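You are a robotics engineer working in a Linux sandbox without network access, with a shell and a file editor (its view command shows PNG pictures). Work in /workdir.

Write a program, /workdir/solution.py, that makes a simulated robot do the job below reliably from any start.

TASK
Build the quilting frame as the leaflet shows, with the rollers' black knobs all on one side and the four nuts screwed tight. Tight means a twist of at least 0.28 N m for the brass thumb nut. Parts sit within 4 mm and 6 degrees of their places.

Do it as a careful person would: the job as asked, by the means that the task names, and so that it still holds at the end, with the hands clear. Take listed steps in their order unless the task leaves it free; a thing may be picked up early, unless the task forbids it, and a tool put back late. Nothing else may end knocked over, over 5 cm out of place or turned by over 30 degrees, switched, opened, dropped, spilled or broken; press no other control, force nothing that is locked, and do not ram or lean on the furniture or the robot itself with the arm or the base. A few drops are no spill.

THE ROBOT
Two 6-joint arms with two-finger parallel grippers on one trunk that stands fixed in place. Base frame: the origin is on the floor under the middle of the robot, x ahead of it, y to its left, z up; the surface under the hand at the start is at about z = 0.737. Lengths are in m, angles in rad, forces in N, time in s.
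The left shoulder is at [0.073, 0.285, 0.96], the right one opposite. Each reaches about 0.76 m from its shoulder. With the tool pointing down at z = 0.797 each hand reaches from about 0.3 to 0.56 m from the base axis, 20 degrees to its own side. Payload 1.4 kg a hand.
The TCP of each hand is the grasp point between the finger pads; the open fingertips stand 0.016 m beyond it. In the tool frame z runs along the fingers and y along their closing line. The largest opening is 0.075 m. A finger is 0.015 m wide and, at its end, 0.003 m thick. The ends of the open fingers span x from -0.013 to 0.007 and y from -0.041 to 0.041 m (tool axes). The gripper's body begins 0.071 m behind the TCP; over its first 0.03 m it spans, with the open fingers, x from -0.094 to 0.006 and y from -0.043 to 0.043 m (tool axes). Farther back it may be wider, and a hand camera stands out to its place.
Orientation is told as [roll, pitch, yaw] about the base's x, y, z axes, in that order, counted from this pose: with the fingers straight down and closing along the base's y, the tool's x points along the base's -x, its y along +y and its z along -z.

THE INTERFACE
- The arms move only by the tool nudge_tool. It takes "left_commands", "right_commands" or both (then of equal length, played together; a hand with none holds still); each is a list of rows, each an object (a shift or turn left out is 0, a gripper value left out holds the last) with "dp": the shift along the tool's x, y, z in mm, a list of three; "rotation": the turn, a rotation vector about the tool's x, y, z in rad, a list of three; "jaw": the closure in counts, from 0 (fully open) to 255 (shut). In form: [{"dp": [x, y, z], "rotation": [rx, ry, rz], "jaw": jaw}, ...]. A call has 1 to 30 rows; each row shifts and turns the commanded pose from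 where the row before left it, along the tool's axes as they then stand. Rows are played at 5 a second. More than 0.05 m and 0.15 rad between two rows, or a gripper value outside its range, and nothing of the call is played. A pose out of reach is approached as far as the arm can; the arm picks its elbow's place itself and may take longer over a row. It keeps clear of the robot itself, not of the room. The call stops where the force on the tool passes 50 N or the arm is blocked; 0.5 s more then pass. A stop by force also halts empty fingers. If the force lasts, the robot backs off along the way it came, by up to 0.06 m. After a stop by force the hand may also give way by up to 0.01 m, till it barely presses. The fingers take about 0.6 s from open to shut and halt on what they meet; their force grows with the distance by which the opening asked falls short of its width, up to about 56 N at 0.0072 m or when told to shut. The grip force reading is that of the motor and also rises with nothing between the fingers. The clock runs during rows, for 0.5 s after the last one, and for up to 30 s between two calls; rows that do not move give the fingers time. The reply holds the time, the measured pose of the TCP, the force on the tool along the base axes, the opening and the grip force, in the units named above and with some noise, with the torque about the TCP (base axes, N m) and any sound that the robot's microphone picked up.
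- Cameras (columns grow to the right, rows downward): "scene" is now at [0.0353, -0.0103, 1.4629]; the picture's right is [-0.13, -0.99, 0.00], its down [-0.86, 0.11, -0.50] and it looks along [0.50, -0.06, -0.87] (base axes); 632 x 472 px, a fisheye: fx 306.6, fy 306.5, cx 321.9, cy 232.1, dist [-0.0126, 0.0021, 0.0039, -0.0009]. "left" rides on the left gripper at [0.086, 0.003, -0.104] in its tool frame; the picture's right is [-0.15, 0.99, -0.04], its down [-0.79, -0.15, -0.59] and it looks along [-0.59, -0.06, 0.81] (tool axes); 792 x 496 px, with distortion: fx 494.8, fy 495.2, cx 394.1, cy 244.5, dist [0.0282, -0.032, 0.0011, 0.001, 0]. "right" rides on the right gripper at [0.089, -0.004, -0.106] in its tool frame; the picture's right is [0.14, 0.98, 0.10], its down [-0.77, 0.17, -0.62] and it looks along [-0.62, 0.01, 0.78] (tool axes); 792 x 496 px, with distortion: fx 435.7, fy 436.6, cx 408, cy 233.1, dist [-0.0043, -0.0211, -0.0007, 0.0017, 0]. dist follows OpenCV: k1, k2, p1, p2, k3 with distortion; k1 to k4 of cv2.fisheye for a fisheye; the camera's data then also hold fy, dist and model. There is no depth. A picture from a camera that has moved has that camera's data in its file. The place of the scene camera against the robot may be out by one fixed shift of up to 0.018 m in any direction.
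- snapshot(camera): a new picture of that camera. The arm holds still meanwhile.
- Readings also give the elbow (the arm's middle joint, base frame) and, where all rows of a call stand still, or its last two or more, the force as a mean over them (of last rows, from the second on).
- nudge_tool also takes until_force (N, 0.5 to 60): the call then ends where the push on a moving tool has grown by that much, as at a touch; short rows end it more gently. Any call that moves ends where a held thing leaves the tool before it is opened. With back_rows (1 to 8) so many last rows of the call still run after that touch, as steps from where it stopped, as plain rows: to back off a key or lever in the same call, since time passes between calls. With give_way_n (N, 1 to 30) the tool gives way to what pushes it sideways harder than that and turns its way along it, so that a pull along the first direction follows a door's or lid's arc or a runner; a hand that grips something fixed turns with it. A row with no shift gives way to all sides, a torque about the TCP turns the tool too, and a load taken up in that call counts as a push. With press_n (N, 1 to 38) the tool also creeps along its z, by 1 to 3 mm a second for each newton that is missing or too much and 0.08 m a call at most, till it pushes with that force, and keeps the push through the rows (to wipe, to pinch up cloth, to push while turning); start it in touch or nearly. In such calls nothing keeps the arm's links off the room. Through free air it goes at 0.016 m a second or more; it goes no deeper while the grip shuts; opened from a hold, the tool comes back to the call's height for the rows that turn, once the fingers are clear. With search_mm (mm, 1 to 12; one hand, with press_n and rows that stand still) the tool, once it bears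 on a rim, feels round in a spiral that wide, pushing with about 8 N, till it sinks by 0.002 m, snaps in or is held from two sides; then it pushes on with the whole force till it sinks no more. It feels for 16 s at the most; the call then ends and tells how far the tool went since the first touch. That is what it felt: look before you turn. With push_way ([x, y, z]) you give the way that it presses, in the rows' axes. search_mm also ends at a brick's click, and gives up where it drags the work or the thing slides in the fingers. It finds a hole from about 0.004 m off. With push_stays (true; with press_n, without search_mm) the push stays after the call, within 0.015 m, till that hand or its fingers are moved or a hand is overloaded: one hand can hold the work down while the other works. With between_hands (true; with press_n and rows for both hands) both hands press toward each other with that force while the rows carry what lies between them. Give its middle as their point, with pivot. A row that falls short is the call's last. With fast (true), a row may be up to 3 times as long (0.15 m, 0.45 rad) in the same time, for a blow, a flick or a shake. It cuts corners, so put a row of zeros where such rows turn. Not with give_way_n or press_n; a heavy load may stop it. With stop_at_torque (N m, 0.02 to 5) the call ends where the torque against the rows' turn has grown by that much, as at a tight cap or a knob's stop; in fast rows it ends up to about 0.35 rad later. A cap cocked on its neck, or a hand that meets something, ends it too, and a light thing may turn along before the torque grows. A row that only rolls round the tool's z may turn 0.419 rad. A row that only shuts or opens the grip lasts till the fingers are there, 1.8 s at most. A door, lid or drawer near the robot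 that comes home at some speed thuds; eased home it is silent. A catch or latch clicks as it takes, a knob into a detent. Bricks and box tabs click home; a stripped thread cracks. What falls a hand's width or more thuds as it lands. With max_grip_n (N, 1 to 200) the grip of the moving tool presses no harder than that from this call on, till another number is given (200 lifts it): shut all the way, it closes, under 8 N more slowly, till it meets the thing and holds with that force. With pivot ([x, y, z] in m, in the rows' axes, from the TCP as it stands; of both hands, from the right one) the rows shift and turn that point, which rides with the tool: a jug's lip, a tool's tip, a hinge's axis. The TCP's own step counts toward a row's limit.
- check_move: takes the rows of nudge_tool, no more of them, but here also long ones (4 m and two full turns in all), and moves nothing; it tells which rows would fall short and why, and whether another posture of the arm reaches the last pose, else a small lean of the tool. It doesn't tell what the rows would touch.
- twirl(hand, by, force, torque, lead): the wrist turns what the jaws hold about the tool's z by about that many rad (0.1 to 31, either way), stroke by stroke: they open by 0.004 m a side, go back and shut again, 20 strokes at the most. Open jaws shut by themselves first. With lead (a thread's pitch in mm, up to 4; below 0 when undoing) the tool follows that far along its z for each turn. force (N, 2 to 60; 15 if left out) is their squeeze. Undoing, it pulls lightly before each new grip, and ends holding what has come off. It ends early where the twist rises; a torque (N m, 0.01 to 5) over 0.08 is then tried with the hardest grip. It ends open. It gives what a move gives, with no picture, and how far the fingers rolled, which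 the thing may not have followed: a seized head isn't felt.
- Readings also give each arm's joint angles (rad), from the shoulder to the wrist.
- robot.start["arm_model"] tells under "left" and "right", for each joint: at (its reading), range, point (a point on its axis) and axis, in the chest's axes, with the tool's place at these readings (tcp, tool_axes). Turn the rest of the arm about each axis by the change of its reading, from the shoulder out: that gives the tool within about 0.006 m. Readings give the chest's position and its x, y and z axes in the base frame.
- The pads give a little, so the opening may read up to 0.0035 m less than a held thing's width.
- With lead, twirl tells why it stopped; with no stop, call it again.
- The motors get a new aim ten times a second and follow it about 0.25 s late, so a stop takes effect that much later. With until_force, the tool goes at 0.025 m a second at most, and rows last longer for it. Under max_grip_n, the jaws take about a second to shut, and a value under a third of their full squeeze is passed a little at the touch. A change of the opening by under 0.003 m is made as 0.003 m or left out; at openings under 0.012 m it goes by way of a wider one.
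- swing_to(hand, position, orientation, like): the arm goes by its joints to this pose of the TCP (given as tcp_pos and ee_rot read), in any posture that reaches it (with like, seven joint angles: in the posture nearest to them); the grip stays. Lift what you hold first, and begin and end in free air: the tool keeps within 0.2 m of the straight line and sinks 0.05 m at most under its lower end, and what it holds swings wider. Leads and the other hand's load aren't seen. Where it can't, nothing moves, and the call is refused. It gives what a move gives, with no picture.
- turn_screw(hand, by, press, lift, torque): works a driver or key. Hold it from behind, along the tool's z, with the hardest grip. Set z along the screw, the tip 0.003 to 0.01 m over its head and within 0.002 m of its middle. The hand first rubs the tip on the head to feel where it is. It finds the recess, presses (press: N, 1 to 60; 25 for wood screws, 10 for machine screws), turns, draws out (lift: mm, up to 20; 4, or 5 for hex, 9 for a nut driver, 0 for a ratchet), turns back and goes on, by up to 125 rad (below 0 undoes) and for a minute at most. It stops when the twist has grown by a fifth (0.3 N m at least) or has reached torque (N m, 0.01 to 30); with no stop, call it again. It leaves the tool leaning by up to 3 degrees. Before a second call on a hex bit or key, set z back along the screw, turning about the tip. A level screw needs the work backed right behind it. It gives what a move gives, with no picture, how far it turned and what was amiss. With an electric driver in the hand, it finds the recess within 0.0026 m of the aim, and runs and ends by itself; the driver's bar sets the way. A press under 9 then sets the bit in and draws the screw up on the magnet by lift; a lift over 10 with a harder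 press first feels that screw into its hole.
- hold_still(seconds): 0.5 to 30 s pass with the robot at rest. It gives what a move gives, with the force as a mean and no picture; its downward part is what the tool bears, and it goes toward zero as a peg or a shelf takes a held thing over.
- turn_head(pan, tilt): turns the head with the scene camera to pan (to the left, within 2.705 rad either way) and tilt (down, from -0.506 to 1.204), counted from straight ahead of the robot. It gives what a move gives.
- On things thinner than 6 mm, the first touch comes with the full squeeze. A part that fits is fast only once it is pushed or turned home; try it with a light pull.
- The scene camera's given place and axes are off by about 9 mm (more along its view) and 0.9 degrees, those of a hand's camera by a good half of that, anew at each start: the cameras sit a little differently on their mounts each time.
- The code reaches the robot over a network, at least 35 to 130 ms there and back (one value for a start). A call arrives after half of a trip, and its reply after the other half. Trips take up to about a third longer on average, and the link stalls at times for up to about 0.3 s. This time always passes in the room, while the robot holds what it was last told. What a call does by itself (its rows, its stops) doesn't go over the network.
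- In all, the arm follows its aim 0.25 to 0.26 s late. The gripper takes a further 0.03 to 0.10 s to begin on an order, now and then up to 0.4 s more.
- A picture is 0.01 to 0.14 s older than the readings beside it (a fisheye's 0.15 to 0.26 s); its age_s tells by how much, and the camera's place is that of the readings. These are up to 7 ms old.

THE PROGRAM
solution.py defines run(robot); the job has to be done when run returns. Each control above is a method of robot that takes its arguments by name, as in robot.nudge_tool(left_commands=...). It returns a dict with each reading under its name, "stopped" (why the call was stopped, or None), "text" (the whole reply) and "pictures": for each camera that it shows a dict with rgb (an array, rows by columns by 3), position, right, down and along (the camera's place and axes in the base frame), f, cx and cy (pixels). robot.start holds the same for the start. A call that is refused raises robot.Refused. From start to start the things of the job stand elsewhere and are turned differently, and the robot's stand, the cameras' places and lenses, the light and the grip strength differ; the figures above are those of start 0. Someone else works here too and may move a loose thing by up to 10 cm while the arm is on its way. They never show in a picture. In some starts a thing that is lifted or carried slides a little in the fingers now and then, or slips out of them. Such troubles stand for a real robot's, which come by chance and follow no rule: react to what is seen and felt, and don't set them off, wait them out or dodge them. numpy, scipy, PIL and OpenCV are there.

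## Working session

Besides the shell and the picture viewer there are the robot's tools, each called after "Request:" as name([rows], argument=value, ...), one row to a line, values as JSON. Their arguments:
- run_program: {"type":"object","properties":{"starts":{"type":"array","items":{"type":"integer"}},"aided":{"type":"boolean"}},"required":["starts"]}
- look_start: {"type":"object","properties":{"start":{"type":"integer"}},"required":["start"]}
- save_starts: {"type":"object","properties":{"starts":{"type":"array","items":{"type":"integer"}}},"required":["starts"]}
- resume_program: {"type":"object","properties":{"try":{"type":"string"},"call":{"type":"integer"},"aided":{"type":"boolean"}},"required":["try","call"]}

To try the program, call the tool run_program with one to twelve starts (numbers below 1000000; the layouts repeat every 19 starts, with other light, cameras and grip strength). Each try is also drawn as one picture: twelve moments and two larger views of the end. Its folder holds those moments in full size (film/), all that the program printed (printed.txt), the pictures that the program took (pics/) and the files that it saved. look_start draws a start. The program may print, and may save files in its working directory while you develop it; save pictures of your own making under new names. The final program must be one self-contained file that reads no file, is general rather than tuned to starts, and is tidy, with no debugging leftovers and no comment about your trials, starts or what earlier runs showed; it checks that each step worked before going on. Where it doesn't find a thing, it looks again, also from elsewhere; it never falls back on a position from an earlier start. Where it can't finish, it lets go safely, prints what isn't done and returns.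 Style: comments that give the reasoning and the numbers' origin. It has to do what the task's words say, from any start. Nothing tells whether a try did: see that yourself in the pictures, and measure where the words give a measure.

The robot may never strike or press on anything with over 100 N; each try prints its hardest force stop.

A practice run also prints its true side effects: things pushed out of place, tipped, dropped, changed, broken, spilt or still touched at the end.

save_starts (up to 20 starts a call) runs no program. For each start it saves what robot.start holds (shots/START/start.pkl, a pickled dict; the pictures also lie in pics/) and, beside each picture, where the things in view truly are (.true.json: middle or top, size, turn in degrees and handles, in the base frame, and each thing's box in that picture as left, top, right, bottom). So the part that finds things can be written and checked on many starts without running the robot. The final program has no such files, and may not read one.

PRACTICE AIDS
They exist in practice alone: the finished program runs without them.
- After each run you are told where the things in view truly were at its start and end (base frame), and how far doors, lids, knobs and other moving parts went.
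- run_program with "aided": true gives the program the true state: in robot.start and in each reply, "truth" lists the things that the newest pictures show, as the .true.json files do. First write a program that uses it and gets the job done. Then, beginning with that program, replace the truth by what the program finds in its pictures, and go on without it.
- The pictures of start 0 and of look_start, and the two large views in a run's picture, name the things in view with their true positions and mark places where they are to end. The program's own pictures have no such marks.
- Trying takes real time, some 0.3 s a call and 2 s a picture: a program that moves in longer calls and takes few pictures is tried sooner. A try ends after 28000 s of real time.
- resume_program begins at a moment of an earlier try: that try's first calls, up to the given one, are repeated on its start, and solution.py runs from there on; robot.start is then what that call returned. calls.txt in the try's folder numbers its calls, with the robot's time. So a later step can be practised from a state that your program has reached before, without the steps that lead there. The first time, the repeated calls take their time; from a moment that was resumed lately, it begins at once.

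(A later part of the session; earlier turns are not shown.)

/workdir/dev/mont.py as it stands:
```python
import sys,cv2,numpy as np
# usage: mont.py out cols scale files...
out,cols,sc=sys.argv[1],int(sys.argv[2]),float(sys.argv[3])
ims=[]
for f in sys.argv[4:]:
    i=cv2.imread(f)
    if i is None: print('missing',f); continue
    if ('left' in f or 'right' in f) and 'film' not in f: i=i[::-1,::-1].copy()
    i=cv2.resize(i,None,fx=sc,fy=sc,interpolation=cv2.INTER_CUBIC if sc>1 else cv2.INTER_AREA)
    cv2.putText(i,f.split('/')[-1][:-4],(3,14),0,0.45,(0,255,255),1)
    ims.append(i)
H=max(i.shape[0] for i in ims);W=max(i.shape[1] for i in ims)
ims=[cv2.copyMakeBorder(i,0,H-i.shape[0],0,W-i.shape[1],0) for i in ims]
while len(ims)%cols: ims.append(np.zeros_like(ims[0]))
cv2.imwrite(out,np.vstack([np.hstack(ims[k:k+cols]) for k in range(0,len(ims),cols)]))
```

Request:
run_program(starts=[312,313,314,315,316,317,318,319,320,321,322,323])

```text
start 312: the program ran to its end; ended at 2366 s after 1239 calls; force stops 0; side effects: none; picture: runs/037_start312/film.png
truly, at the start (base frame, m): frame leg middle [0.391, -0.404, 0.824], turned 88.0 degrees; frame leg middle [0.459, -0.406, 0.824], turned 88.0 degrees; frame leg middle [0.527, -0.408, 0.824], turned 88.0 degrees; frame leg middle [0.595, -0.41, 0.824], turned 88.0 degrees; notched rail middle [0.518, 0.173, 0.767], turned 175.0 degrees; notched rail middle [0.535, -0.478, 0.755], turned -9.0 degrees; quilt roller middle [0.513, 0.36, 0.773], turned -2.0 degrees; quilt roller middle [0.512, 0.302, 0.773], turned -2.0 degrees; quilt roller middle [0.51, 0.244, 0.773], turned -2.0 degrees; keeper bar middle [0.507, -0.294, 0.761], turned 152.0 degrees; keeper bar middle [0.443,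 -0.337, 0.761], turned -12.0 degrees; brass thumb nut middle [0.387, 0.093, 0.762], turned 82.0 degrees; brass thumb nut middle [0.383, -0.015, 0.762], turned -26.0 degrees; brass thumb nut middle [0.381, -0.068, 0.762], turned -170.0 degrees; brass thumb nut middle [0.397, -0.132, 0.762], turned -85.0 degrees
truly, at the end (base frame, m): frame leg middle [0.465, 0.104, 0.824], turned -93.0 degrees; frame leg middle [0.605, -0.155, 0.824], turned 87.0 degrees; frame leg middle [0.61, 0.101, 0.824], turned 177.0 degrees; frame leg middle [0.459, -0.152, 0.824], turned 176.0 degrees; notched rail middle [0.537, 0.102, 0.854], turned 179.0 degrees; notched rail middle [0.533, -0.154, 0.854], turned -1.0 degrees; quilt roller middle [0.495, -0.03, 0.859], turned -91.0 degrees; quilt roller middle [0.535, -0.031, 0.859], turned -91.0 degrees; quilt roller middle [0.576, -0.031, 0.859], turned -91.0 degrees; keeper bar middle [0.537, 0.102, 0.871], turned 179.0 degrees; keeper bar middle [0.533, -0.154, 0.872], turned -1.0 degrees; brass thumb nut middle [0.61, 0.101, 0.884], turned -21.0 degrees; brass thumb nut middle [0.465, 0.104, 0.884], turned -66.0 degrees; brass thumb nut middle [0.459, -0.152, 0.884], turned 141.0 degrees; brass thumb nut middle [0.605, -0.155, 0.884], turned -111.0 degrees
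Trying again, as a rail cannot be put down with this grip.
The frame is built and its four nuts are tight.

start 313: the program ran to its end; ended at 2716 s after 1416 calls; force stops 0; side effects: none; picture: runs/037_start313/film.png
truly, at the start (base frame, m): frame leg middle [0.39, -0.275, 0.824], turned 87.0 degrees; frame leg middle [0.456, -0.278, 0.824], turned 87.0 degrees; frame leg middle [0.522, -0.281, 0.824], turned -89.0 degrees; frame leg middle [0.589, -0.284, 0.824], turned 87.0 degrees; notched rail middle [0.389, 0.323, 0.768], turned -11.0 degrees; notched rail middle [0.506, -0.12, 0.768], turned -16.0 degrees; quilt roller middle [0.526, 0.469, 0.774], turned -3.0 degrees; quilt roller middle [0.523, 0.412, 0.774], turned -3.0 degrees; quilt roller middle [0.52, 0.355, 0.774], turned -3.0 degrees; keeper bar middle [0.585, -0.19, 0.763], turned 20.0 degrees; keeper bar middle [0.576, -0.333, 0.757], turned 175.0 degrees; brass thumb nut middle [0.396, 0.189, 0.764], turned 78.0 degrees; brass thumb nut middle [0.408, 0.137, 0.764], turned 136.0 degrees; brass thumb nut middle [0.411, 0.065, 0.764], turned -166.0 degrees; brass thumb nut middle [0.396, 0.013, 0.764], turned -67.0 degrees; project board middle [0.507, 0.094, 0.764], turned -93.0 degrees
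truly, at the end (base frame, m): frame leg middle [0.616, 0.213, 0.824], turned 176.0 degrees; frame leg middle [0.603, -0.037, 0.824], turned 86.0 degrees; frame leg middle [0.474, 0.22, 0.824], turned -4.0 degrees; frame leg middle [0.462, -0.03, 0.824], turned 86.0 degrees; notched rail middle [0.545, 0.216, 0.854], turned -3.0 degrees; notched rail middle [0.533, -0.033, 0.854], turned -3.0 degrees; quilt roller middle [0.499, 0.089, 0.858], turned -93.0 degrees; quilt roller middle [0.539, 0.087, 0.858], turned -93.0 degrees; quilt roller middle [0.578, 0.085, 0.858], turned -93.0 degrees; keeper bar middle [0.545, 0.216, 0.871], turned 177.0 degrees; keeper bar middle [0.533, -0.033, 0.871], turned 177.0 degrees; brass thumb nut middle [0.616, 0.213, 0.883], turned -15.0 degrees; brass thumb nut middle [0.474, 0.22, 0.883], turned 113.0 degrees; brass thumb nut middle [0.462, -0.03, 0.883], turned 72.0 degrees; brass thumb nut middle [0.603, -0.037, 0.883], turned -88.0 degrees
Trying again, as a keeper cannot be put down with this grip.
Trying again, as a keeper is no longer where it was.
The frame is built and its four nuts are tight.

start 314: the program ran to its end; ended at 2975 s after 1659 calls; force stops 0; side effects: none; picture: runs/037_start314/film.png
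truly, at the start (base frame, m): frame leg middle [0.456, -0.245, 0.81], turned 93.0 degrees; frame leg middle [0.521, -0.242, 0.81], turned 93.0 degrees; frame leg middle [0.586, -0.239, 0.81], turned 93.0 degrees; frame leg middle [0.652, -0.236, 0.81], turned -174.0 degrees; notched rail middle [0.533, 0.332, 0.755], turned 180.0 degrees; notched rail middle [0.718, -0.185, 0.746], turned 97.0 degrees; quilt roller middle [0.521, 0.496, 0.761], turned 3.0 degrees; quilt roller middle [0.524, 0.44, 0.761], turned 3.0 degrees; quilt roller middle [0.526, 0.384, 0.761], turned 3.0 degrees; keeper bar middle [0.575, -0.123, 0.75], turned 179.0 degrees; keeper bar middle [0.556, -0.158, 0.75], turned 180.0 degrees; brass thumb nut middle [0.433, 0.204, 0.751], turned -131.0 degrees; brass thumb nut middle [0.445, 0.133, 0.751], turned 27.0 degrees; brass thumb nut middle [0.401, 0.094, 0.751], turned 75.0 degrees; brass thumb nut middle [0.408, 0.008, 0.751], turned -67.0 degrees; project board middle [0.538, 0.127, 0.751], turned -87.0 degrees
truly, at the end (base frame, m): frame leg middle [0.49, 0.251, 0.81], turned 88.0 degrees; frame leg middle [0.631, 0.006, 0.81], turned -2.0 degrees; frame leg middle [0.63, 0.252, 0.81], turned 178.0 degrees; frame leg middle [0.491, 0.005, 0.81], turned -92.0 degrees; notched rail middle [0.56, 0.251, 0.839], turned -179.0 degrees; notched rail middle [0.561, 0.004, 0.839], turned 0.0 degrees; quilt roller middle [0.522, 0.124, 0.844], turned -90.0 degrees; quilt roller middle [0.561, 0.124, 0.844], turned -90.0 degrees; quilt roller middle [0.6, 0.124, 0.844], turned -90.0 degrees; keeper bar middle [0.56, 0.252, 0.856], turned 0.0 degrees; keeper bar middle [0.561, 0.005, 0.856], turned -180.0 degrees; brass thumb nut middle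 [0.63, 0.252, 0.868], turned 149.0 degrees; brass thumb nut middle [0.49, 0.251, 0.868], turned 27.0 degrees; brass thumb nut middle [0.491, 0.005, 0.868], turned 41.0 degrees; brass thumb nut middle [0.631, 0.006, 0.868], turned -74.0 degrees
The frame is built and its four nuts are tight.

start 315: the program ran to its end; ended at 2273 s after 1224 calls; force stops 0; side effects: none; picture: runs/037_start315/film.png
truly, at the start (base frame, m): frame leg middle [0.35, -0.402, 0.814], turned 87.0 degrees; frame leg middle [0.419, -0.406, 0.814], turned 83.0 degrees; frame leg middle [0.489, -0.41, 0.814], turned -96.0 degrees; notched rail middle [0.494, 0.202, 0.755], turned 172.0 degrees; notched rail middle [0.461, -0.223, 0.755], turned 171.0 degrees; quilt roller middle [0.497, 0.381, 0.761], turned -3.0 degrees; quilt roller middle [0.494, 0.321, 0.761], turned -3.0 degrees; quilt roller middle [0.491, 0.261, 0.761], turned -3.0 degrees; keeper bar middle [0.31, -0.295, 0.749], turned 87.0 degrees; keeper bar middle [0.529, -0.317, 0.749], turned -144.0 degrees; brass thumb nut middle [0.36, 0.072, 0.75], turned 63.0 degrees; brass thumb nut middle [0.331, 0.027, 0.75], turned -14.0 degrees; brass thumb nut middle [0.384, -0.02, 0.75], turned 76.0 degrees; brass thumb nut middle [0.365, -0.078, 0.75], turned 83.0 degrees; project board middle [0.476, -0.014, 0.75], turned -93.0 degrees; frame base middle [0.511, -0.016, 0.753], turned -93.0 degrees
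truly, at the end (base frame, m): frame leg middle [0.425, -0.144, 0.814], turned 175.0 degrees; frame leg middle [0.44, 0.119, 0.814], turned -96.0 degrees; frame leg middle [0.575, -0.152, 0.814], turned -95.0 degrees; frame leg middle [0.59, 0.111, 0.814], turned 175.0 degrees; notched rail middle [0.516, 0.115, 0.845], turned 177.0 degrees; notched rail middle [0.5, -0.148, 0.845], turned 177.0 degrees; quilt roller middle [0.466, -0.018, 0.85], turned -93.0 degrees; quilt roller middle [0.508, -0.021, 0.85], turned -93.0 degrees; quilt roller middle [0.55, -0.023, 0.85], turned -93.0 degrees; keeper bar middle [0.515, 0.116, 0.863], turned 177.0 degrees; keeper bar middle [0.5, -0.148, 0.863], turned 176.0 degrees; brass thumb nut middle [0.59, 0.111, 0.876], turned -1.0 degrees; brass thumb nut middle [0.44, 0.12, 0.876], turned -113.0 degrees; brass thumb nut middle [0.425, -0.144, 0.876], turned -75.0 degrees; brass thumb nut middle [0.575, -0.152, 0.876], turned -67.0 degrees
The frame is built and its four nuts are tight.

start 316: the program ran to its end; ended at 2458 s after 1305 calls; force stops 0; side effects: none; picture: runs/037_start316/film.png
truly, at the start (base frame, m): frame leg middle [0.433, -0.317, 0.819], turned 92.0 degrees; frame leg middle [0.5, -0.314, 0.819], turned 92.0 degrees; frame leg middle [0.567, -0.312, 0.819], turned 92.0 degrees; frame leg middle [0.633, -0.309, 0.819], turned -173.0 degrees; notched rail middle [0.51, 0.267, 0.763], turned -177.0 degrees; notched rail middle [0.584, -0.134, 0.763], turned 170.0 degrees; quilt roller middle [0.506, 0.439, 0.769], turned 2.0 degrees; quilt roller middle [0.508, 0.382, 0.769], turned 2.0 degrees; quilt roller middle [0.511, 0.325, 0.769], turned 2.0 degrees; keeper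 bar middle [0.552, -0.214, 0.758], turned -2.0 degrees; keeper bar middle [0.516, -0.26, 0.758], turned -14.0 degrees; brass thumb nut middle [0.409, 0.124, 0.758], turned -15.0 degrees; brass thumb nut middle [0.417, 0.08, 0.758], turned -77.0 degrees; brass thumb nut middle [0.401, 0.001, 0.758], turned 47.0 degrees; brass thumb nut middle [0.418, -0.055, 0.758], turned -47.0 degrees
truly, at the end (base frame, m): frame leg middle [0.475, 0.193, 0.819], turned 175.0 degrees; frame leg middle [0.606, -0.065, 0.819], turned 175.0 degrees; frame leg middle [0.463, -0.058, 0.819], turned 175.0 degrees; frame leg middle [0.618, 0.186, 0.819], turned 175.0 degrees; notched rail middle [0.547, 0.189, 0.849], turned 177.0 degrees; notched rail middle [0.535, -0.062, 0.849], turned 177.0 degrees; quilt roller middle [0.501, 0.06, 0.853], turned -92.0 degrees; quilt roller middle [0.541, 0.058, 0.853], turned -93.0 degrees; quilt roller middle [0.581, 0.056, 0.853], turned -92.0 degrees; keeper bar middle [0.546, 0.19, 0.866], turned -3.0 degrees; keeper bar middle [0.534, -0.062, 0.866], turned -3.0 degrees; brass thumb nut middle [0.618, 0.186, 0.878], turned 31.0 degrees; brass thumb nut middle [0.475, 0.193, 0.878], turned -80.0 degrees; brass thumb nut middle [0.463, -0.058, 0.878], turned 107.0 degrees; brass thumb nut middle [0.606, -0.065, 0.878], turned 42.0 degrees
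Trying again, as a leg has moved.
The frame is built and its four nuts are tight.

start 317: the program ran to its end; ended at 2489 s after 1268 calls; force stops 0; side effects: none; picture: runs/037_start317/film.png
truly, at the start (base frame, m): frame leg middle [0.388, -0.258, 0.824], turned 91.0 degrees; frame leg middle [0.458, -0.257, 0.824], turned 91.0 degrees; frame leg middle [0.527, -0.255, 0.824], turned 91.0 degrees; frame leg middle [0.596, -0.253, 0.824], turned 91.0 degrees; notched rail middle [0.498, 0.354, 0.766], turned -170.0 degrees; notched rail middle [0.334, -0.094, 0.766], turned 100.0 degrees; quilt roller middle [0.475, 0.528, 0.771], turned 1.0 degrees; quilt roller middle [0.476, 0.469, 0.771], turned 1.0 degrees; quilt roller middle [0.478, 0.409, 0.771], turned 1.0 degrees; keeper bar middle [0.492, -0.12, 0.76], turned -178.0 degrees; keeper bar middle [0.483, -0.176, 0.76], turned 169.0 degrees; brass thumb nut middle [0.351, 0.222, 0.761], turned -112.0 degrees; brass thumb nut middle [0.37, 0.182, 0.761], turned 72.0 degrees; brass thumb nut middle [0.383, 0.094, 0.761], turned -150.0 degrees; brass thumb nut middle [0.372, 0.052, 0.761], turned -160.0 degrees; project board middle [0.484, 0.136, 0.761], turned -89.0 degrees
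truly, at the end (base frame, m): frame leg middle [0.435, 0.263, 0.824], turned 179.0 degrees; frame leg middle [0.59, 0.005, 0.824], turned 1.0 degrees; frame leg middle [0.441, 0.001, 0.824], turned 90.0 degrees; notched rail middle [0.51, 0.265, 0.855], turned -179.0 degrees; notched rail middle [0.515, 0.003, 0.855], turned -179.0 degrees; quilt roller middle [0.472, 0.128, 0.859], turned -89.0 degrees; quilt roller middle [0.513, 0.128, 0.859], turned -89.0 degrees; quilt roller middle [0.555, 0.129, 0.859], turned -89.0 degrees; keeper bar middle [0.509, 0.265, 0.872], turned -179.0 degrees; keeper bar middle [0.516, 0.003, 0.872], turned -179.0 degrees; brass thumb nut middle [0.435, 0.263, 0.885], turned -114.0 degrees; brass thumb nut middle [0.583, 0.267, 0.885], turned 85.0 degrees; brass thumb nut middle [0.441, 0.001, 0.885], turned 48.0 degrees; brass thumb nut middle [0.59, 0.005, 0.885], turned 132.0 degrees
The frame is built and its four nuts are tight.

start 318: the program ran to its end; ended at 2361 s after 1228 calls; force stops 0; side effects: none; picture: runs/037_start318/film.png
truly, at the start (base frame, m): frame leg middle [0.376, -0.34, 0.826], turned 173.0 degrees; frame leg middle [0.441, -0.343, 0.826], turned 87.0 degrees; frame leg middle [0.507, -0.346, 0.826], turned 87.0 degrees; frame leg middle [0.573, -0.349, 0.826], turned 87.0 degrees; notched rail middle [0.519, 0.239, 0.77], turned 175.0 degrees; notched rail middle [0.491, -0.156, 0.77], turned 170.0 degrees; quilt roller middle [0.509, 0.401, 0.776], turned -3.0 degrees; quilt roller middle [0.507, 0.344, 0.776], turned -3.0 degrees; quilt roller middle [0.504, 0.288, 0.776], turned -3.0 degrees; keeper bar middle [0.41, -0.201, 0.764], turned 0.0 degrees; keeper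 bar middle [0.593, -0.248, 0.764], turned -2.0 degrees; brass thumb nut middle [0.376, 0.114, 0.765], turned 55.0 degrees; brass thumb nut middle [0.375, 0.069, 0.765], turned 38.0 degrees; brass thumb nut middle [0.367, 0.017, 0.765], turned -92.0 degrees; brass thumb nut middle [0.388, -0.071, 0.765], turned 114.0 degrees
truly, at the end (base frame, m): frame leg middle [0.459, 0.154, 0.826], turned -95.0 degrees; frame leg middle [0.445, -0.094, 0.826], turned 174.0 degrees; frame leg middle [0.587, -0.102, 0.826], turned 175.0 degrees; notched rail middle [0.53, 0.151, 0.855], turned 177.0 degrees; notched rail middle [0.516, -0.098, 0.855], turned 176.0 degrees; quilt roller middle [0.484, 0.024, 0.859], turned -93.0 degrees; quilt roller middle [0.523, 0.021, 0.859], turned -93.0 degrees; quilt roller middle [0.563, 0.018, 0.859], turned -93.0 degrees; keeper bar middle [0.53, 0.151, 0.872], turned -3.0 degrees; keeper bar middle [0.516, -0.098, 0.872], turned -4.0 degrees; brass thumb nut middle [0.6, 0.147, 0.884], turned 99.0 degrees; brass thumb nut middle [0.459, 0.154, 0.884], turned -56.0 degrees; brass thumb nut middle [0.445, -0.094, 0.884], turned -18.0 degrees; brass thumb nut middle [0.587, -0.102, 0.884], turned -141.0 degrees
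The frame is built and its four nuts are tight.

start 319: the program ran to its end; ended at 2430 s after 1285 calls; force stops 0; side effects: none; picture: runs/037_start319/film.png
truly, at the start (base frame, m): frame leg middle [0.398, -0.257, 0.814], turned 89.0 degrees; frame leg middle [0.465, -0.258, 0.814], turned 180.0 degrees; frame leg middle [0.532, -0.26, 0.814], turned 92.0 degrees; frame leg middle [0.599, -0.261, 0.814], turned 89.0 degrees; notched rail middle [0.469, 0.352, 0.757], turned -2.0 degrees; notched rail middle [0.433, -0.079, 0.757], turned 8.0 degrees; quilt roller middle [0.514, 0.498, 0.763], turned -1.0 degrees; quilt roller middle [0.513, 0.441, 0.763], turned -1.0 degrees; quilt roller middle [0.511, 0.383, 0.763], turned -1.0 degrees; keeper bar middle [0.552, -0.128, 0.752], turned 178.0 degrees; keeper bar middle [0.528, -0.2, 0.752], turned -174.0 degrees; brass thumb nut middle [0.369, 0.214, 0.753], turned 158.0 degrees; brass thumb nut middle [0.407, 0.147, 0.753], turned 132.0 degrees; brass thumb nut middle [0.398, 0.106, 0.753], turned -30.0 degrees; brass thumb nut middle [0.4, 0.009, 0.753], turned -21.0 degrees; project board middle [0.506, 0.119, 0.753], turned -91.0 degrees
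truly, at the end (base frame, m): frame leg middle [0.61, 0.24, 0.814], turned 177.0 degrees; frame leg middle [0.466, 0.243, 0.814], turned -93.0 degrees; frame leg middle [0.604, -0.013, 0.814], turned -4.0 degrees; frame leg middle [0.461, -0.009, 0.814], turned 177.0 degrees; notched rail middle [0.538, 0.241, 0.844], turned -1.0 degrees; quilt roller middle [0.496, 0.111, 0.848], turned -91.0 degrees; quilt roller middle [0.536, 0.111, 0.848], turned -91.0 degrees; quilt roller middle [0.576, 0.11, 0.848], turned -91.0 degrees; keeper bar middle [0.538, 0.242, 0.861], turned 179.0 degrees; keeper bar middle [0.533, -0.011, 0.861], turned 179.0 degrees; brass thumb nut middle [0.466, 0.243, 0.873], turned -117.0 degrees; brass thumb nut middle [0.61, 0.24, 0.873], turned 40.0 degrees; brass thumb nut middle [0.461, -0.009, 0.873], turned 170.0 degrees; brass thumb nut middle [0.604, -0.013, 0.873], turned -26.0 degrees
The frame is built and its four nuts are tight.

start 320: the program ran to its end; ended at 2375 s after 1201 calls; force stops 0; side effects: none; picture: runs/037_start320/film.png
truly, at the start (base frame, m): frame leg middle [0.305, -0.287, 0.824], turned 92.0 degrees; frame leg middle [0.374, -0.285, 0.824], turned 177.0 degrees; frame leg middle [0.443, -0.283, 0.824], turned 92.0 degrees; frame leg middle [0.512, -0.281, 0.824], turned -86.0 degrees; notched rail middle [0.406, 0.311, 0.766], turned -7.0 degrees; notched rail middle [0.224, 0.063, 0.762], turned 104.0 degrees; quilt roller middle [0.387, 0.494, 0.772], turned 2.0 degrees; quilt roller middle [0.389, 0.435, 0.772], turned 2.0 degrees; quilt roller middle [0.391, 0.376, 0.772], turned 2.0 degrees; keeper bar middle [0.288, -0.138, 0.76], turned 87.0 degrees; keeper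 bar middle [0.466, -0.191, 0.76], turned 31.0 degrees; brass thumb nut middle [0.28, 0.215, 0.761], turned 86.0 degrees; brass thumb nut middle [0.296, 0.133, 0.761], turned -63.0 degrees; brass thumb nut middle [0.294, 0.079, 0.761], turned 80.0 degrees; brass thumb nut middle [0.288, -0.021, 0.761], turned -90.0 degrees; project board middle [0.398, 0.104, 0.761], turned -88.0 degrees
truly, at the end (base frame, m): frame leg middle [0.503, 0.238, 0.824], turned 90.0 degrees; frame leg middle [0.356, 0.234, 0.824], turned -91.0 degrees; frame leg middle [0.362, -0.025, 0.824], turned 179.0 degrees; frame leg middle [0.509, -0.022, 0.824], turned 179.0 degrees; notched rail middle [0.435, -0.023, 0.854], turned 1.0 degrees; notched rail middle [0.43, 0.236, 0.854], turned -179.0 degrees; quilt roller middle [0.392, 0.101, 0.859], turned -89.0 degrees; quilt roller middle [0.433, 0.102, 0.859], turned -89.0 degrees; quilt roller middle [0.474, 0.102, 0.859], turned -89.0 degrees; keeper bar middle [0.43, 0.236, 0.872], turned -178.0 degrees; keeper bar middle [0.435, -0.023, 0.872], turned 1.0 degrees; brass thumb nut middle [0.503, 0.238, 0.885], turned 106.0 degrees; brass thumb nut middle [0.356, 0.234, 0.885], turned -56.0 degrees; brass thumb nut middle [0.509, -0.022, 0.885], turned 101.0 degrees; brass thumb nut middle [0.362, -0.025, 0.885], turned 152.0 degrees
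Trying again, as a nut is no longer where it was.
Trying again, as the left arm stopped: stopped in row 11 (left hand): the held thing left the tool; the commanded pose is now the measured one.
The frame is built and its four nuts are tight.

start 321: the program ran to its end; ended at 2604 s after 1418 calls; force stops 0; side effects: none; picture: runs/037_start321/film.png
truly, at the start (base frame, m): frame leg middle [0.412, -0.373, 0.825], turned 98.0 degrees; frame leg middle [0.482, -0.368, 0.825], turned 94.0 degrees; frame leg middle [0.551, -0.364, 0.825], turned 94.0 degrees; frame leg middle [0.621, -0.359, 0.825], turned 94.0 degrees; notched rail middle [0.409, 0.23, 0.766], turned 15.0 degrees; notched rail middle [0.504, -0.18, 0.766], turned -176.0 degrees; quilt roller middle [0.464, 0.419, 0.772], turned 4.0 degrees; quilt roller middle [0.468, 0.359, 0.772], turned 4.0 degrees; quilt roller middle [0.472, 0.3, 0.772], turned 4.0 degrees; keeper bar middle [0.553, -0.224, 0.76], turned -176.0 degrees; keeper bar middle [0.547, -0.277, 0.76], turned 177.0 degrees; brass thumb nut middle [0.376, 0.125, 0.761], turned -142.0 degrees; brass thumb nut middle [0.35, 0.062, 0.761], turned -101.0 degrees; brass thumb nut middle [0.361, 0.003, 0.761], turned 127.0 degrees; brass thumb nut middle [0.388, -0.091, 0.761], turned -13.0 degrees; project board middle [0.49, 0.026, 0.761], turned -86.0 degrees
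truly, at the end (base frame, m): frame leg middle [0.432, 0.155, 0.825], turned -178.0 degrees; frame leg middle [0.599, -0.097, 0.825], turned -178.0 degrees; frame leg middle [0.581, 0.165, 0.825], turned -178.0 degrees; frame leg middle [0.45, -0.107, 0.825], turned 92.0 degrees; notched rail middle [0.508, 0.16, 0.855], turned 3.0 degrees; notched rail middle [0.525, -0.102, 0.855], turned -176.0 degrees; quilt roller middle [0.475, 0.021, 0.86], turned -86.0 degrees; quilt roller middle [0.517, 0.024, 0.86], turned -86.0 degrees; quilt roller middle [0.559, 0.027, 0.86], turned -86.0 degrees; keeper bar middle [0.508, 0.16, 0.873], turned -176.0 degrees; keeper bar middle [0.525, -0.102, 0.873], turned -176.0 degrees; brass thumb nut middle [0.581, 0.165, 0.886], turned 49.0 degrees; brass thumb nut middle [0.432, 0.155, 0.886], turned 162.0 degrees; brass thumb nut middle [0.45, -0.107, 0.886], turned -56.0 degrees; brass thumb nut middle [0.599, -0.097, 0.886], turned -57.0 degrees
The frame is built and its four nuts are tight.

start 322: the program ran to its end; ended at 1341 s after 583 calls; force stops 0; side effects: none; picture: runs/037_start322/film.png
truly, at the start (base frame, m): frame leg middle [0.268, -0.311, 0.814], turned 84.0 degrees; frame leg middle [0.333, -0.318, 0.814], turned 169.0 degrees; frame leg middle [0.397, -0.325, 0.814], turned 173.0 degrees; frame leg middle [0.462, -0.332, 0.814], turned 84.0 degrees; notched rail middle [0.43, 0.256, 0.759], turned 169.0 degrees; notched rail middle [0.409, -0.164, 0.759], turned 168.0 degrees; quilt roller middle [0.442, 0.408, 0.764], turned -6.0 degrees; quilt roller middle [0.436, 0.353, 0.764], turned -6.0 degrees; quilt roller middle [0.43, 0.297, 0.764], turned -6.0 degrees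; keeper bar middle [0.485, -0.235, 0.753], turned 174.0 degrees; keeper bar middle [0.382, -0.278, 0.753], turned -14.0 degrees; brass thumb nut middle [0.313, 0.144, 0.754], turned 176.0 degrees; brass thumb nut middle [0.301, 0.102, 0.754], turned 38.0 degrees; brass thumb nut middle [0.298, 0.046, 0.754], turned 7.0 degrees; brass thumb nut middle [0.281, -0.028, 0.754], turned -6.0 degrees; project board middle [0.403, 0.043, 0.754], turned -96.0 degrees
truly, at the end (base frame, m): frame leg middle [0.516, 0.16, 0.814], turned 174.0 degrees; frame leg middle [0.377, 0.174, 0.814], turned -96.0 degrees; frame leg middle [0.353, -0.073, 0.814], turned 174.0 degrees; frame leg middle [0.491, -0.087, 0.814], turned 174.0 degrees; notched rail middle [0.446, 0.169, 0.843], turned 174.0 degrees; notched rail middle [0.421, -0.08, 0.842], turned 174.0 degrees; quilt roller middle [0.394, 0.041, 0.847], turned -96.0 degrees; quilt roller middle [0.433, 0.038, 0.847], turned -96.0 degrees; quilt roller middle [0.472, 0.033, 0.847], turned -96.0 degrees; keeper bar middle [0.406, 0.049, 0.772], turned -127.0 degrees; keeper bar middle [0.447, 0.169, 0.859], turned -6.0 degrees; brass thumb nut middle [0.313, 0.144, 0.754], turned 176.0 degrees; brass thumb nut middle [0.301, 0.102, 0.754], turned 38.0 degrees; brass thumb nut middle [0.298, 0.046, 0.754], turned 7.0 degrees; brass thumb nut middle [0.281, -0.028, 0.754], turned -6.0 degrees
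Trying again, as a rail has moved.
Trying again, as a rail is not where it was put.
Trying again, as there is no way to get a keeper to its place.
Trying again, as there is no way to get a keeper to its place.
Trying again, as there is no way to get a keeper to its place.
Trying again, as there is no way to get a keeper to its place.
Trying again, as there is no way to get a keeper to its place.
Trying again, as there is no way to get a keeper to its place.
Trying again, as there is no way to get a keeper to its place.
Giving up, as there is no way to get a keeper to its place.
Not done: keeper in place, nut in place, nut in place, nut in place, nut in place.

start 323: the program ran to its end; ended at 2149 s after 1132 calls; force stops 0; side effects: none; picture: runs/037_start323/film.png
truly, at the start (base frame, m): frame leg middle [0.249, -0.373, 0.814], turned 86.0 degrees; frame leg middle [0.315, -0.377, 0.814], turned 86.0 degrees; frame leg middle [0.382, -0.381, 0.814], turned 86.0 degrees; frame leg middle [0.448, -0.385, 0.814], turned 86.0 degrees; notched rail middle [0.416, 0.18, 0.758], turned 169.0 degrees; notched rail middle [0.461, -0.455, 0.748], turned 6.0 degrees; quilt roller middle [0.396, 0.37, 0.763], turned -4.0 degrees; quilt roller middle [0.392, 0.314, 0.763], turned -4.0 degrees; quilt roller middle [0.388, 0.257, 0.763], turned -4.0 degrees; keeper bar middle [0.396, -0.304, 0.752], turned 173.0 degrees; keeper bar middle [0.214, -0.274, 0.752], turned 89.0 degrees; brass thumb nut middle [0.271, 0.118, 0.753], turned -53.0 degrees; brass thumb nut middle [0.269, 0.058, 0.753], turned 61.0 degrees; brass thumb nut middle [0.267, -0.017, 0.753], turned 53.0 degrees; brass thumb nut middle [0.258, -0.114, 0.753], turned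 -17.0 degrees; project board middle [0.372, -0.005, 0.753], turned -94.0 degrees
truly, at the end (base frame, m): frame leg middle [0.323, -0.127, 0.814], turned -97.0 degrees; frame leg middle [0.341, 0.123, 0.814], turned 173.0 degrees; frame leg middle [0.464, -0.137, 0.814], turned -97.0 degrees; frame leg middle [0.483, 0.113, 0.814], turned -96.0 degrees; notched rail middle [0.413, 0.118, 0.843], turned 175.0 degrees; notched rail middle [0.393, -0.131, 0.843], turned -4.0 degrees; quilt roller middle [0.363, -0.009, 0.848], turned -95.0 degrees; quilt roller middle [0.403, -0.012, 0.848], turned -94.0 degrees; quilt roller middle [0.443, -0.015, 0.848], turned -95.0 degrees; keeper bar middle [0.413, 0.118, 0.86], turned 175.0 degrees; keeper bar middle [0.393, -0.131, 0.86], turned 176.0 degrees; brass thumb nut middle [0.341, 0.123, 0.873], turned -90.0 degrees; brass thumb nut middle [0.483, 0.113, 0.873], turned 3.0 degrees; brass thumb nut middle [0.465, -0.137, 0.873], turned -168.0 degrees; brass thumb nut middle [0.323, -0.127, 0.873], turned -147.0 degrees
The frame is built and its four nuts are tight.
```

```bash
cd /workdir; ls runs/037_start322/pics | grep png | awk -F_ '{printf "%s%s ", $1, substr($2,1,1)}' | cut -c1-900; echo; sed -n 1,3p runs/037_start322/calls.txt | cut -c1-200; grep -n "scene" runs/037_start322/calls.txt | cut -c1-60 | head -20
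```

```text
000l 000r 000s 008s 011r 013r 019l 021l 025s 028r 031r 036l 042r 046s 049r 054l 059r 063s 066l 074r 079s 084r 086r 094r 097r 108r 115l 118s 120l 124s 126l 133l 136l 145l 152r 153l 155r 156l 159r 160l 165r 166l 173r 174l 178l 188r 190r 198r 204l 205r 207l 208r 211l 212r 216l 217r 224l 225r 230r 239r 242r 248r 252l 253r 256l 257r 261l 262r 266l 267r 272l 273r 277r 286r 288r 294r 299l 300r 302l 303r 306l 307r 309l 310r 316l 317r 321r 330l 334l 340l 342l 344l 346l 351l 358l 362l 367r 369r 376r 378r 380r 383r 386r 391l 392r 394l 395r 398l 399r 410l 411r 415r 424l 428l 435l 438l 440l 445l 449l 454l 459l 465l 467l 473l 475l 477l 484l 486l 491l 495l 501l 503l 509l 513l 515l 517l 522l 526l 532r 536r 545r 547r 554r 561l 563l 573l 575l 577l 583l 587l 590l 595l 598s 600l 603s 605l 608s 610l 613s 615l 618s 620l 623s 625l 628s 630l 

1 5.6 s nudge_tool
2 6.5 s swing_to
3 11.2 s nudge_tool
```

```bash
cd /workdir && P=runs/037_start322/pics; python3 dev/mont.py pics/a.png 3 0.55 $P/028_right.png $P/079_scene.png $P/084_right.png $P/097_right.png $P/115_left.png $P/120_left.png
```

```text
(no output)
```

View /workdir/pics/a.png

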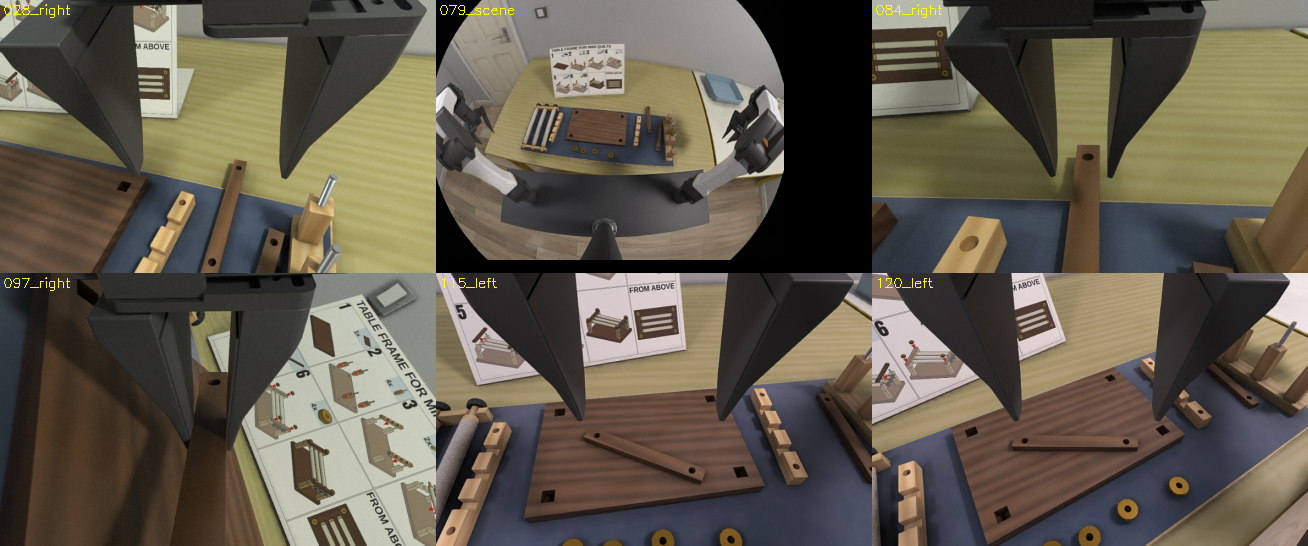

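```bash
cd /workdir && ls dev/stub*; cat dev/stub_survey.py 2>/dev/null | head -40
```

```text
dev/stub.py
dev/stub6.py
dev/stub_drop.py
```

```bash
cd /workdir && cat dev/stub6.py; sed -n 1,60p dev/dbg.py | cut -c1-260; sed -n 76,142p dev/dbg.py | grep -n "^def \|^class " 
```

```text
import sys; sys.path.insert(0,'/workdir/dev')
from dbg import *
def job(robot):
    b=Builder(robot); b.persist(b.survey); b.persist(b.prepare)
    for p in b.places[:6]: b.persist(b.fit,p)
    b.stand_back()
run=logged(job)
"""Development hooks: logging, overlays, checkpoints. Not part of the final program."""
import sys, os, pickle, time, glob
os.environ.setdefault('OPENBLAS_NUM_THREADS','1')
sys.path.insert(0,'/workdir/dev')
import sol
from sol import *
np.set_printoptions(precision=1,suppress=True,linewidth=170)
NAMES={'frame leg':'leg','notched rail':'rail','quilt roller':'roller','keeper bar':'keeper','brass thumb nut':'nut','frame base':'base','project board':'board'}
class Rec:
    def __init__(s,robot,n0=0):
        s.robot=robot; s.start=robot.start; s.Refused=robot.Refused; s.n=n0; s.truth=robot.start.get('truth')
        s.f=open('log.pkl','wb'); s.put('start',{},robot.start)
    def put(s,n,k,r):
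        r=dict(r); r['pictures']={c:{a:b for a,b in p.items() if a!='rgb'} for c,p in r.get('pictures',{}).items()}
        pickle.dump((n,k,r),s.f); s.f.flush()
    def __getattr__(s,n):
        if n.startswith('__'): raise AttributeError(n)
        def f(**k):
            try: r=getattr(s.robot,n)(**k)
            except s.Refused as e: print('   REFUSED',n,e); raise
            s.n+=1; s.put(n,k,r); s.truth=r.get('truth',s.truth)
            ex=[l for l in r['text'].split('\n') if not l.startswith(('t:','left_','right_','chest','head pan','taken','left joints allow','right joints allow'))]
            if ex or r['stopped']: print('   #%d %s:'%(s.n,n),r['stopped'],'|'.join(ex)[:400])
            return r
        return f
def overlay(w,pic,sc=1):
    scn=w.scenery(pic)
    E=Edges(pic,scn,[b for b in scn if b.kind not in ('arm','robot')])
    im=cv2.resize(pic.rgb[...,::-1].astype(np.uint8),None,fx=sc,fy=sc,interpolation=cv2.INTER_CUBIC)
    if len(E.pixels):
        o,wt=E.candidates(pic,4); _,bel=nearest_edges(o,wt,0*o[:,0],1.2)
        for p,b in zip(E.pixels,bel): cv2.circle(im,tuple((((p+.5)*sc-.5)*16).round().astype(int)),14,(0,255,0) if b>.4 else (0,0,255),-1,cv2.LINE_AA,4)
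    return im[::-1,::-1].copy() if pic.arm else im
def dump(obj,link,f):
    r=link.robot; link.robot=None; b=getattr(obj[0],'builder',None)
    if b: keep=b.finder.newest,b.planner.memo; b.finder.newest,b.planner.memo=(None,None),{}
    try: pickle.dump(obj,open(f,'wb'))
    finally:
        link.robot=r
        if b: b.finder.newest,b.planner.memo=keep
_absorb=World.absorb
SAVE=[True]
def absorb(w,pic,*a,**k):
    n=getattr(w.link.robot,'n',0); name=pic.arm.name if pic.arm else 'scene'; t=time.process_time()
    if SAVE[0]:
        os.makedirs('dbg',exist_ok=True); rgb,tn,bl=pic.rgb,pic.tones,pic.blurs
        pic.rgb=cv2.imencode('.jpg',rgb.astype(np.uint8),[1,98,cv2.IMWRITE_JPEG_SAMPLING_FACTOR,0x111111])[1]; pic.tones=None; pic.blurs={}
        dump((w,pic,a,k),w.link,'dbg/%04d.pkl'%n); pic.rgb,pic.tones,pic.blurs=rgb,tn,bl
    before={b:b.relative for b in w.known()}; h=pic.pose.copy()
    _absorb(w,pic,*a,**k)
    d=difference(pic.pose,h); s=''
    for b in w.known():
        if b.seen>6:
            e=difference(b.relative,before[b]); big=norm(e[:3])>.001 or norm(e[3:])>.017
            if big or b.match<.65 or isinstance(b.parent,Arm): s+=' %s%d:%.2f/%d'%(b.kind[:3],w.bodies.index(b),b.match,b.seen)+('%s%s'%(e[:3]*1000,e[3:]/DEG) if big else '')
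    T=getattr(w.link.robot,'truth',None)
    if T and pic.arm and pic.arm.held: s+=' '+held_error(w,pic.arm.held,T)
    print('  look #%d %s cam %.1fmm %.2fdeg s=%.4f f=%.2f (%.1fs)'%(n,name,norm(d[:3])*1000,norm(d[3:])/DEG,w.scale,pic.arm.fingers.match if pic.arm else 0,time.process_time()-t),s)
    if SAVE[0]: cv2.imwrite('dbg/%04d.jpg'%n,overlay(w,pic),[1,88])
World.absorb=absorb
8:def compare(w,truth):
15:def resume(robot,run,n):
19:def held_error(w,h,T):
29:def start(robot):
31:def again(robot,run,n):
33:def rundir(run):
35:def readlog(run):
40:def truth_at(run,n=None):
47:def to_world(w,T):
58:def logged(run):
```

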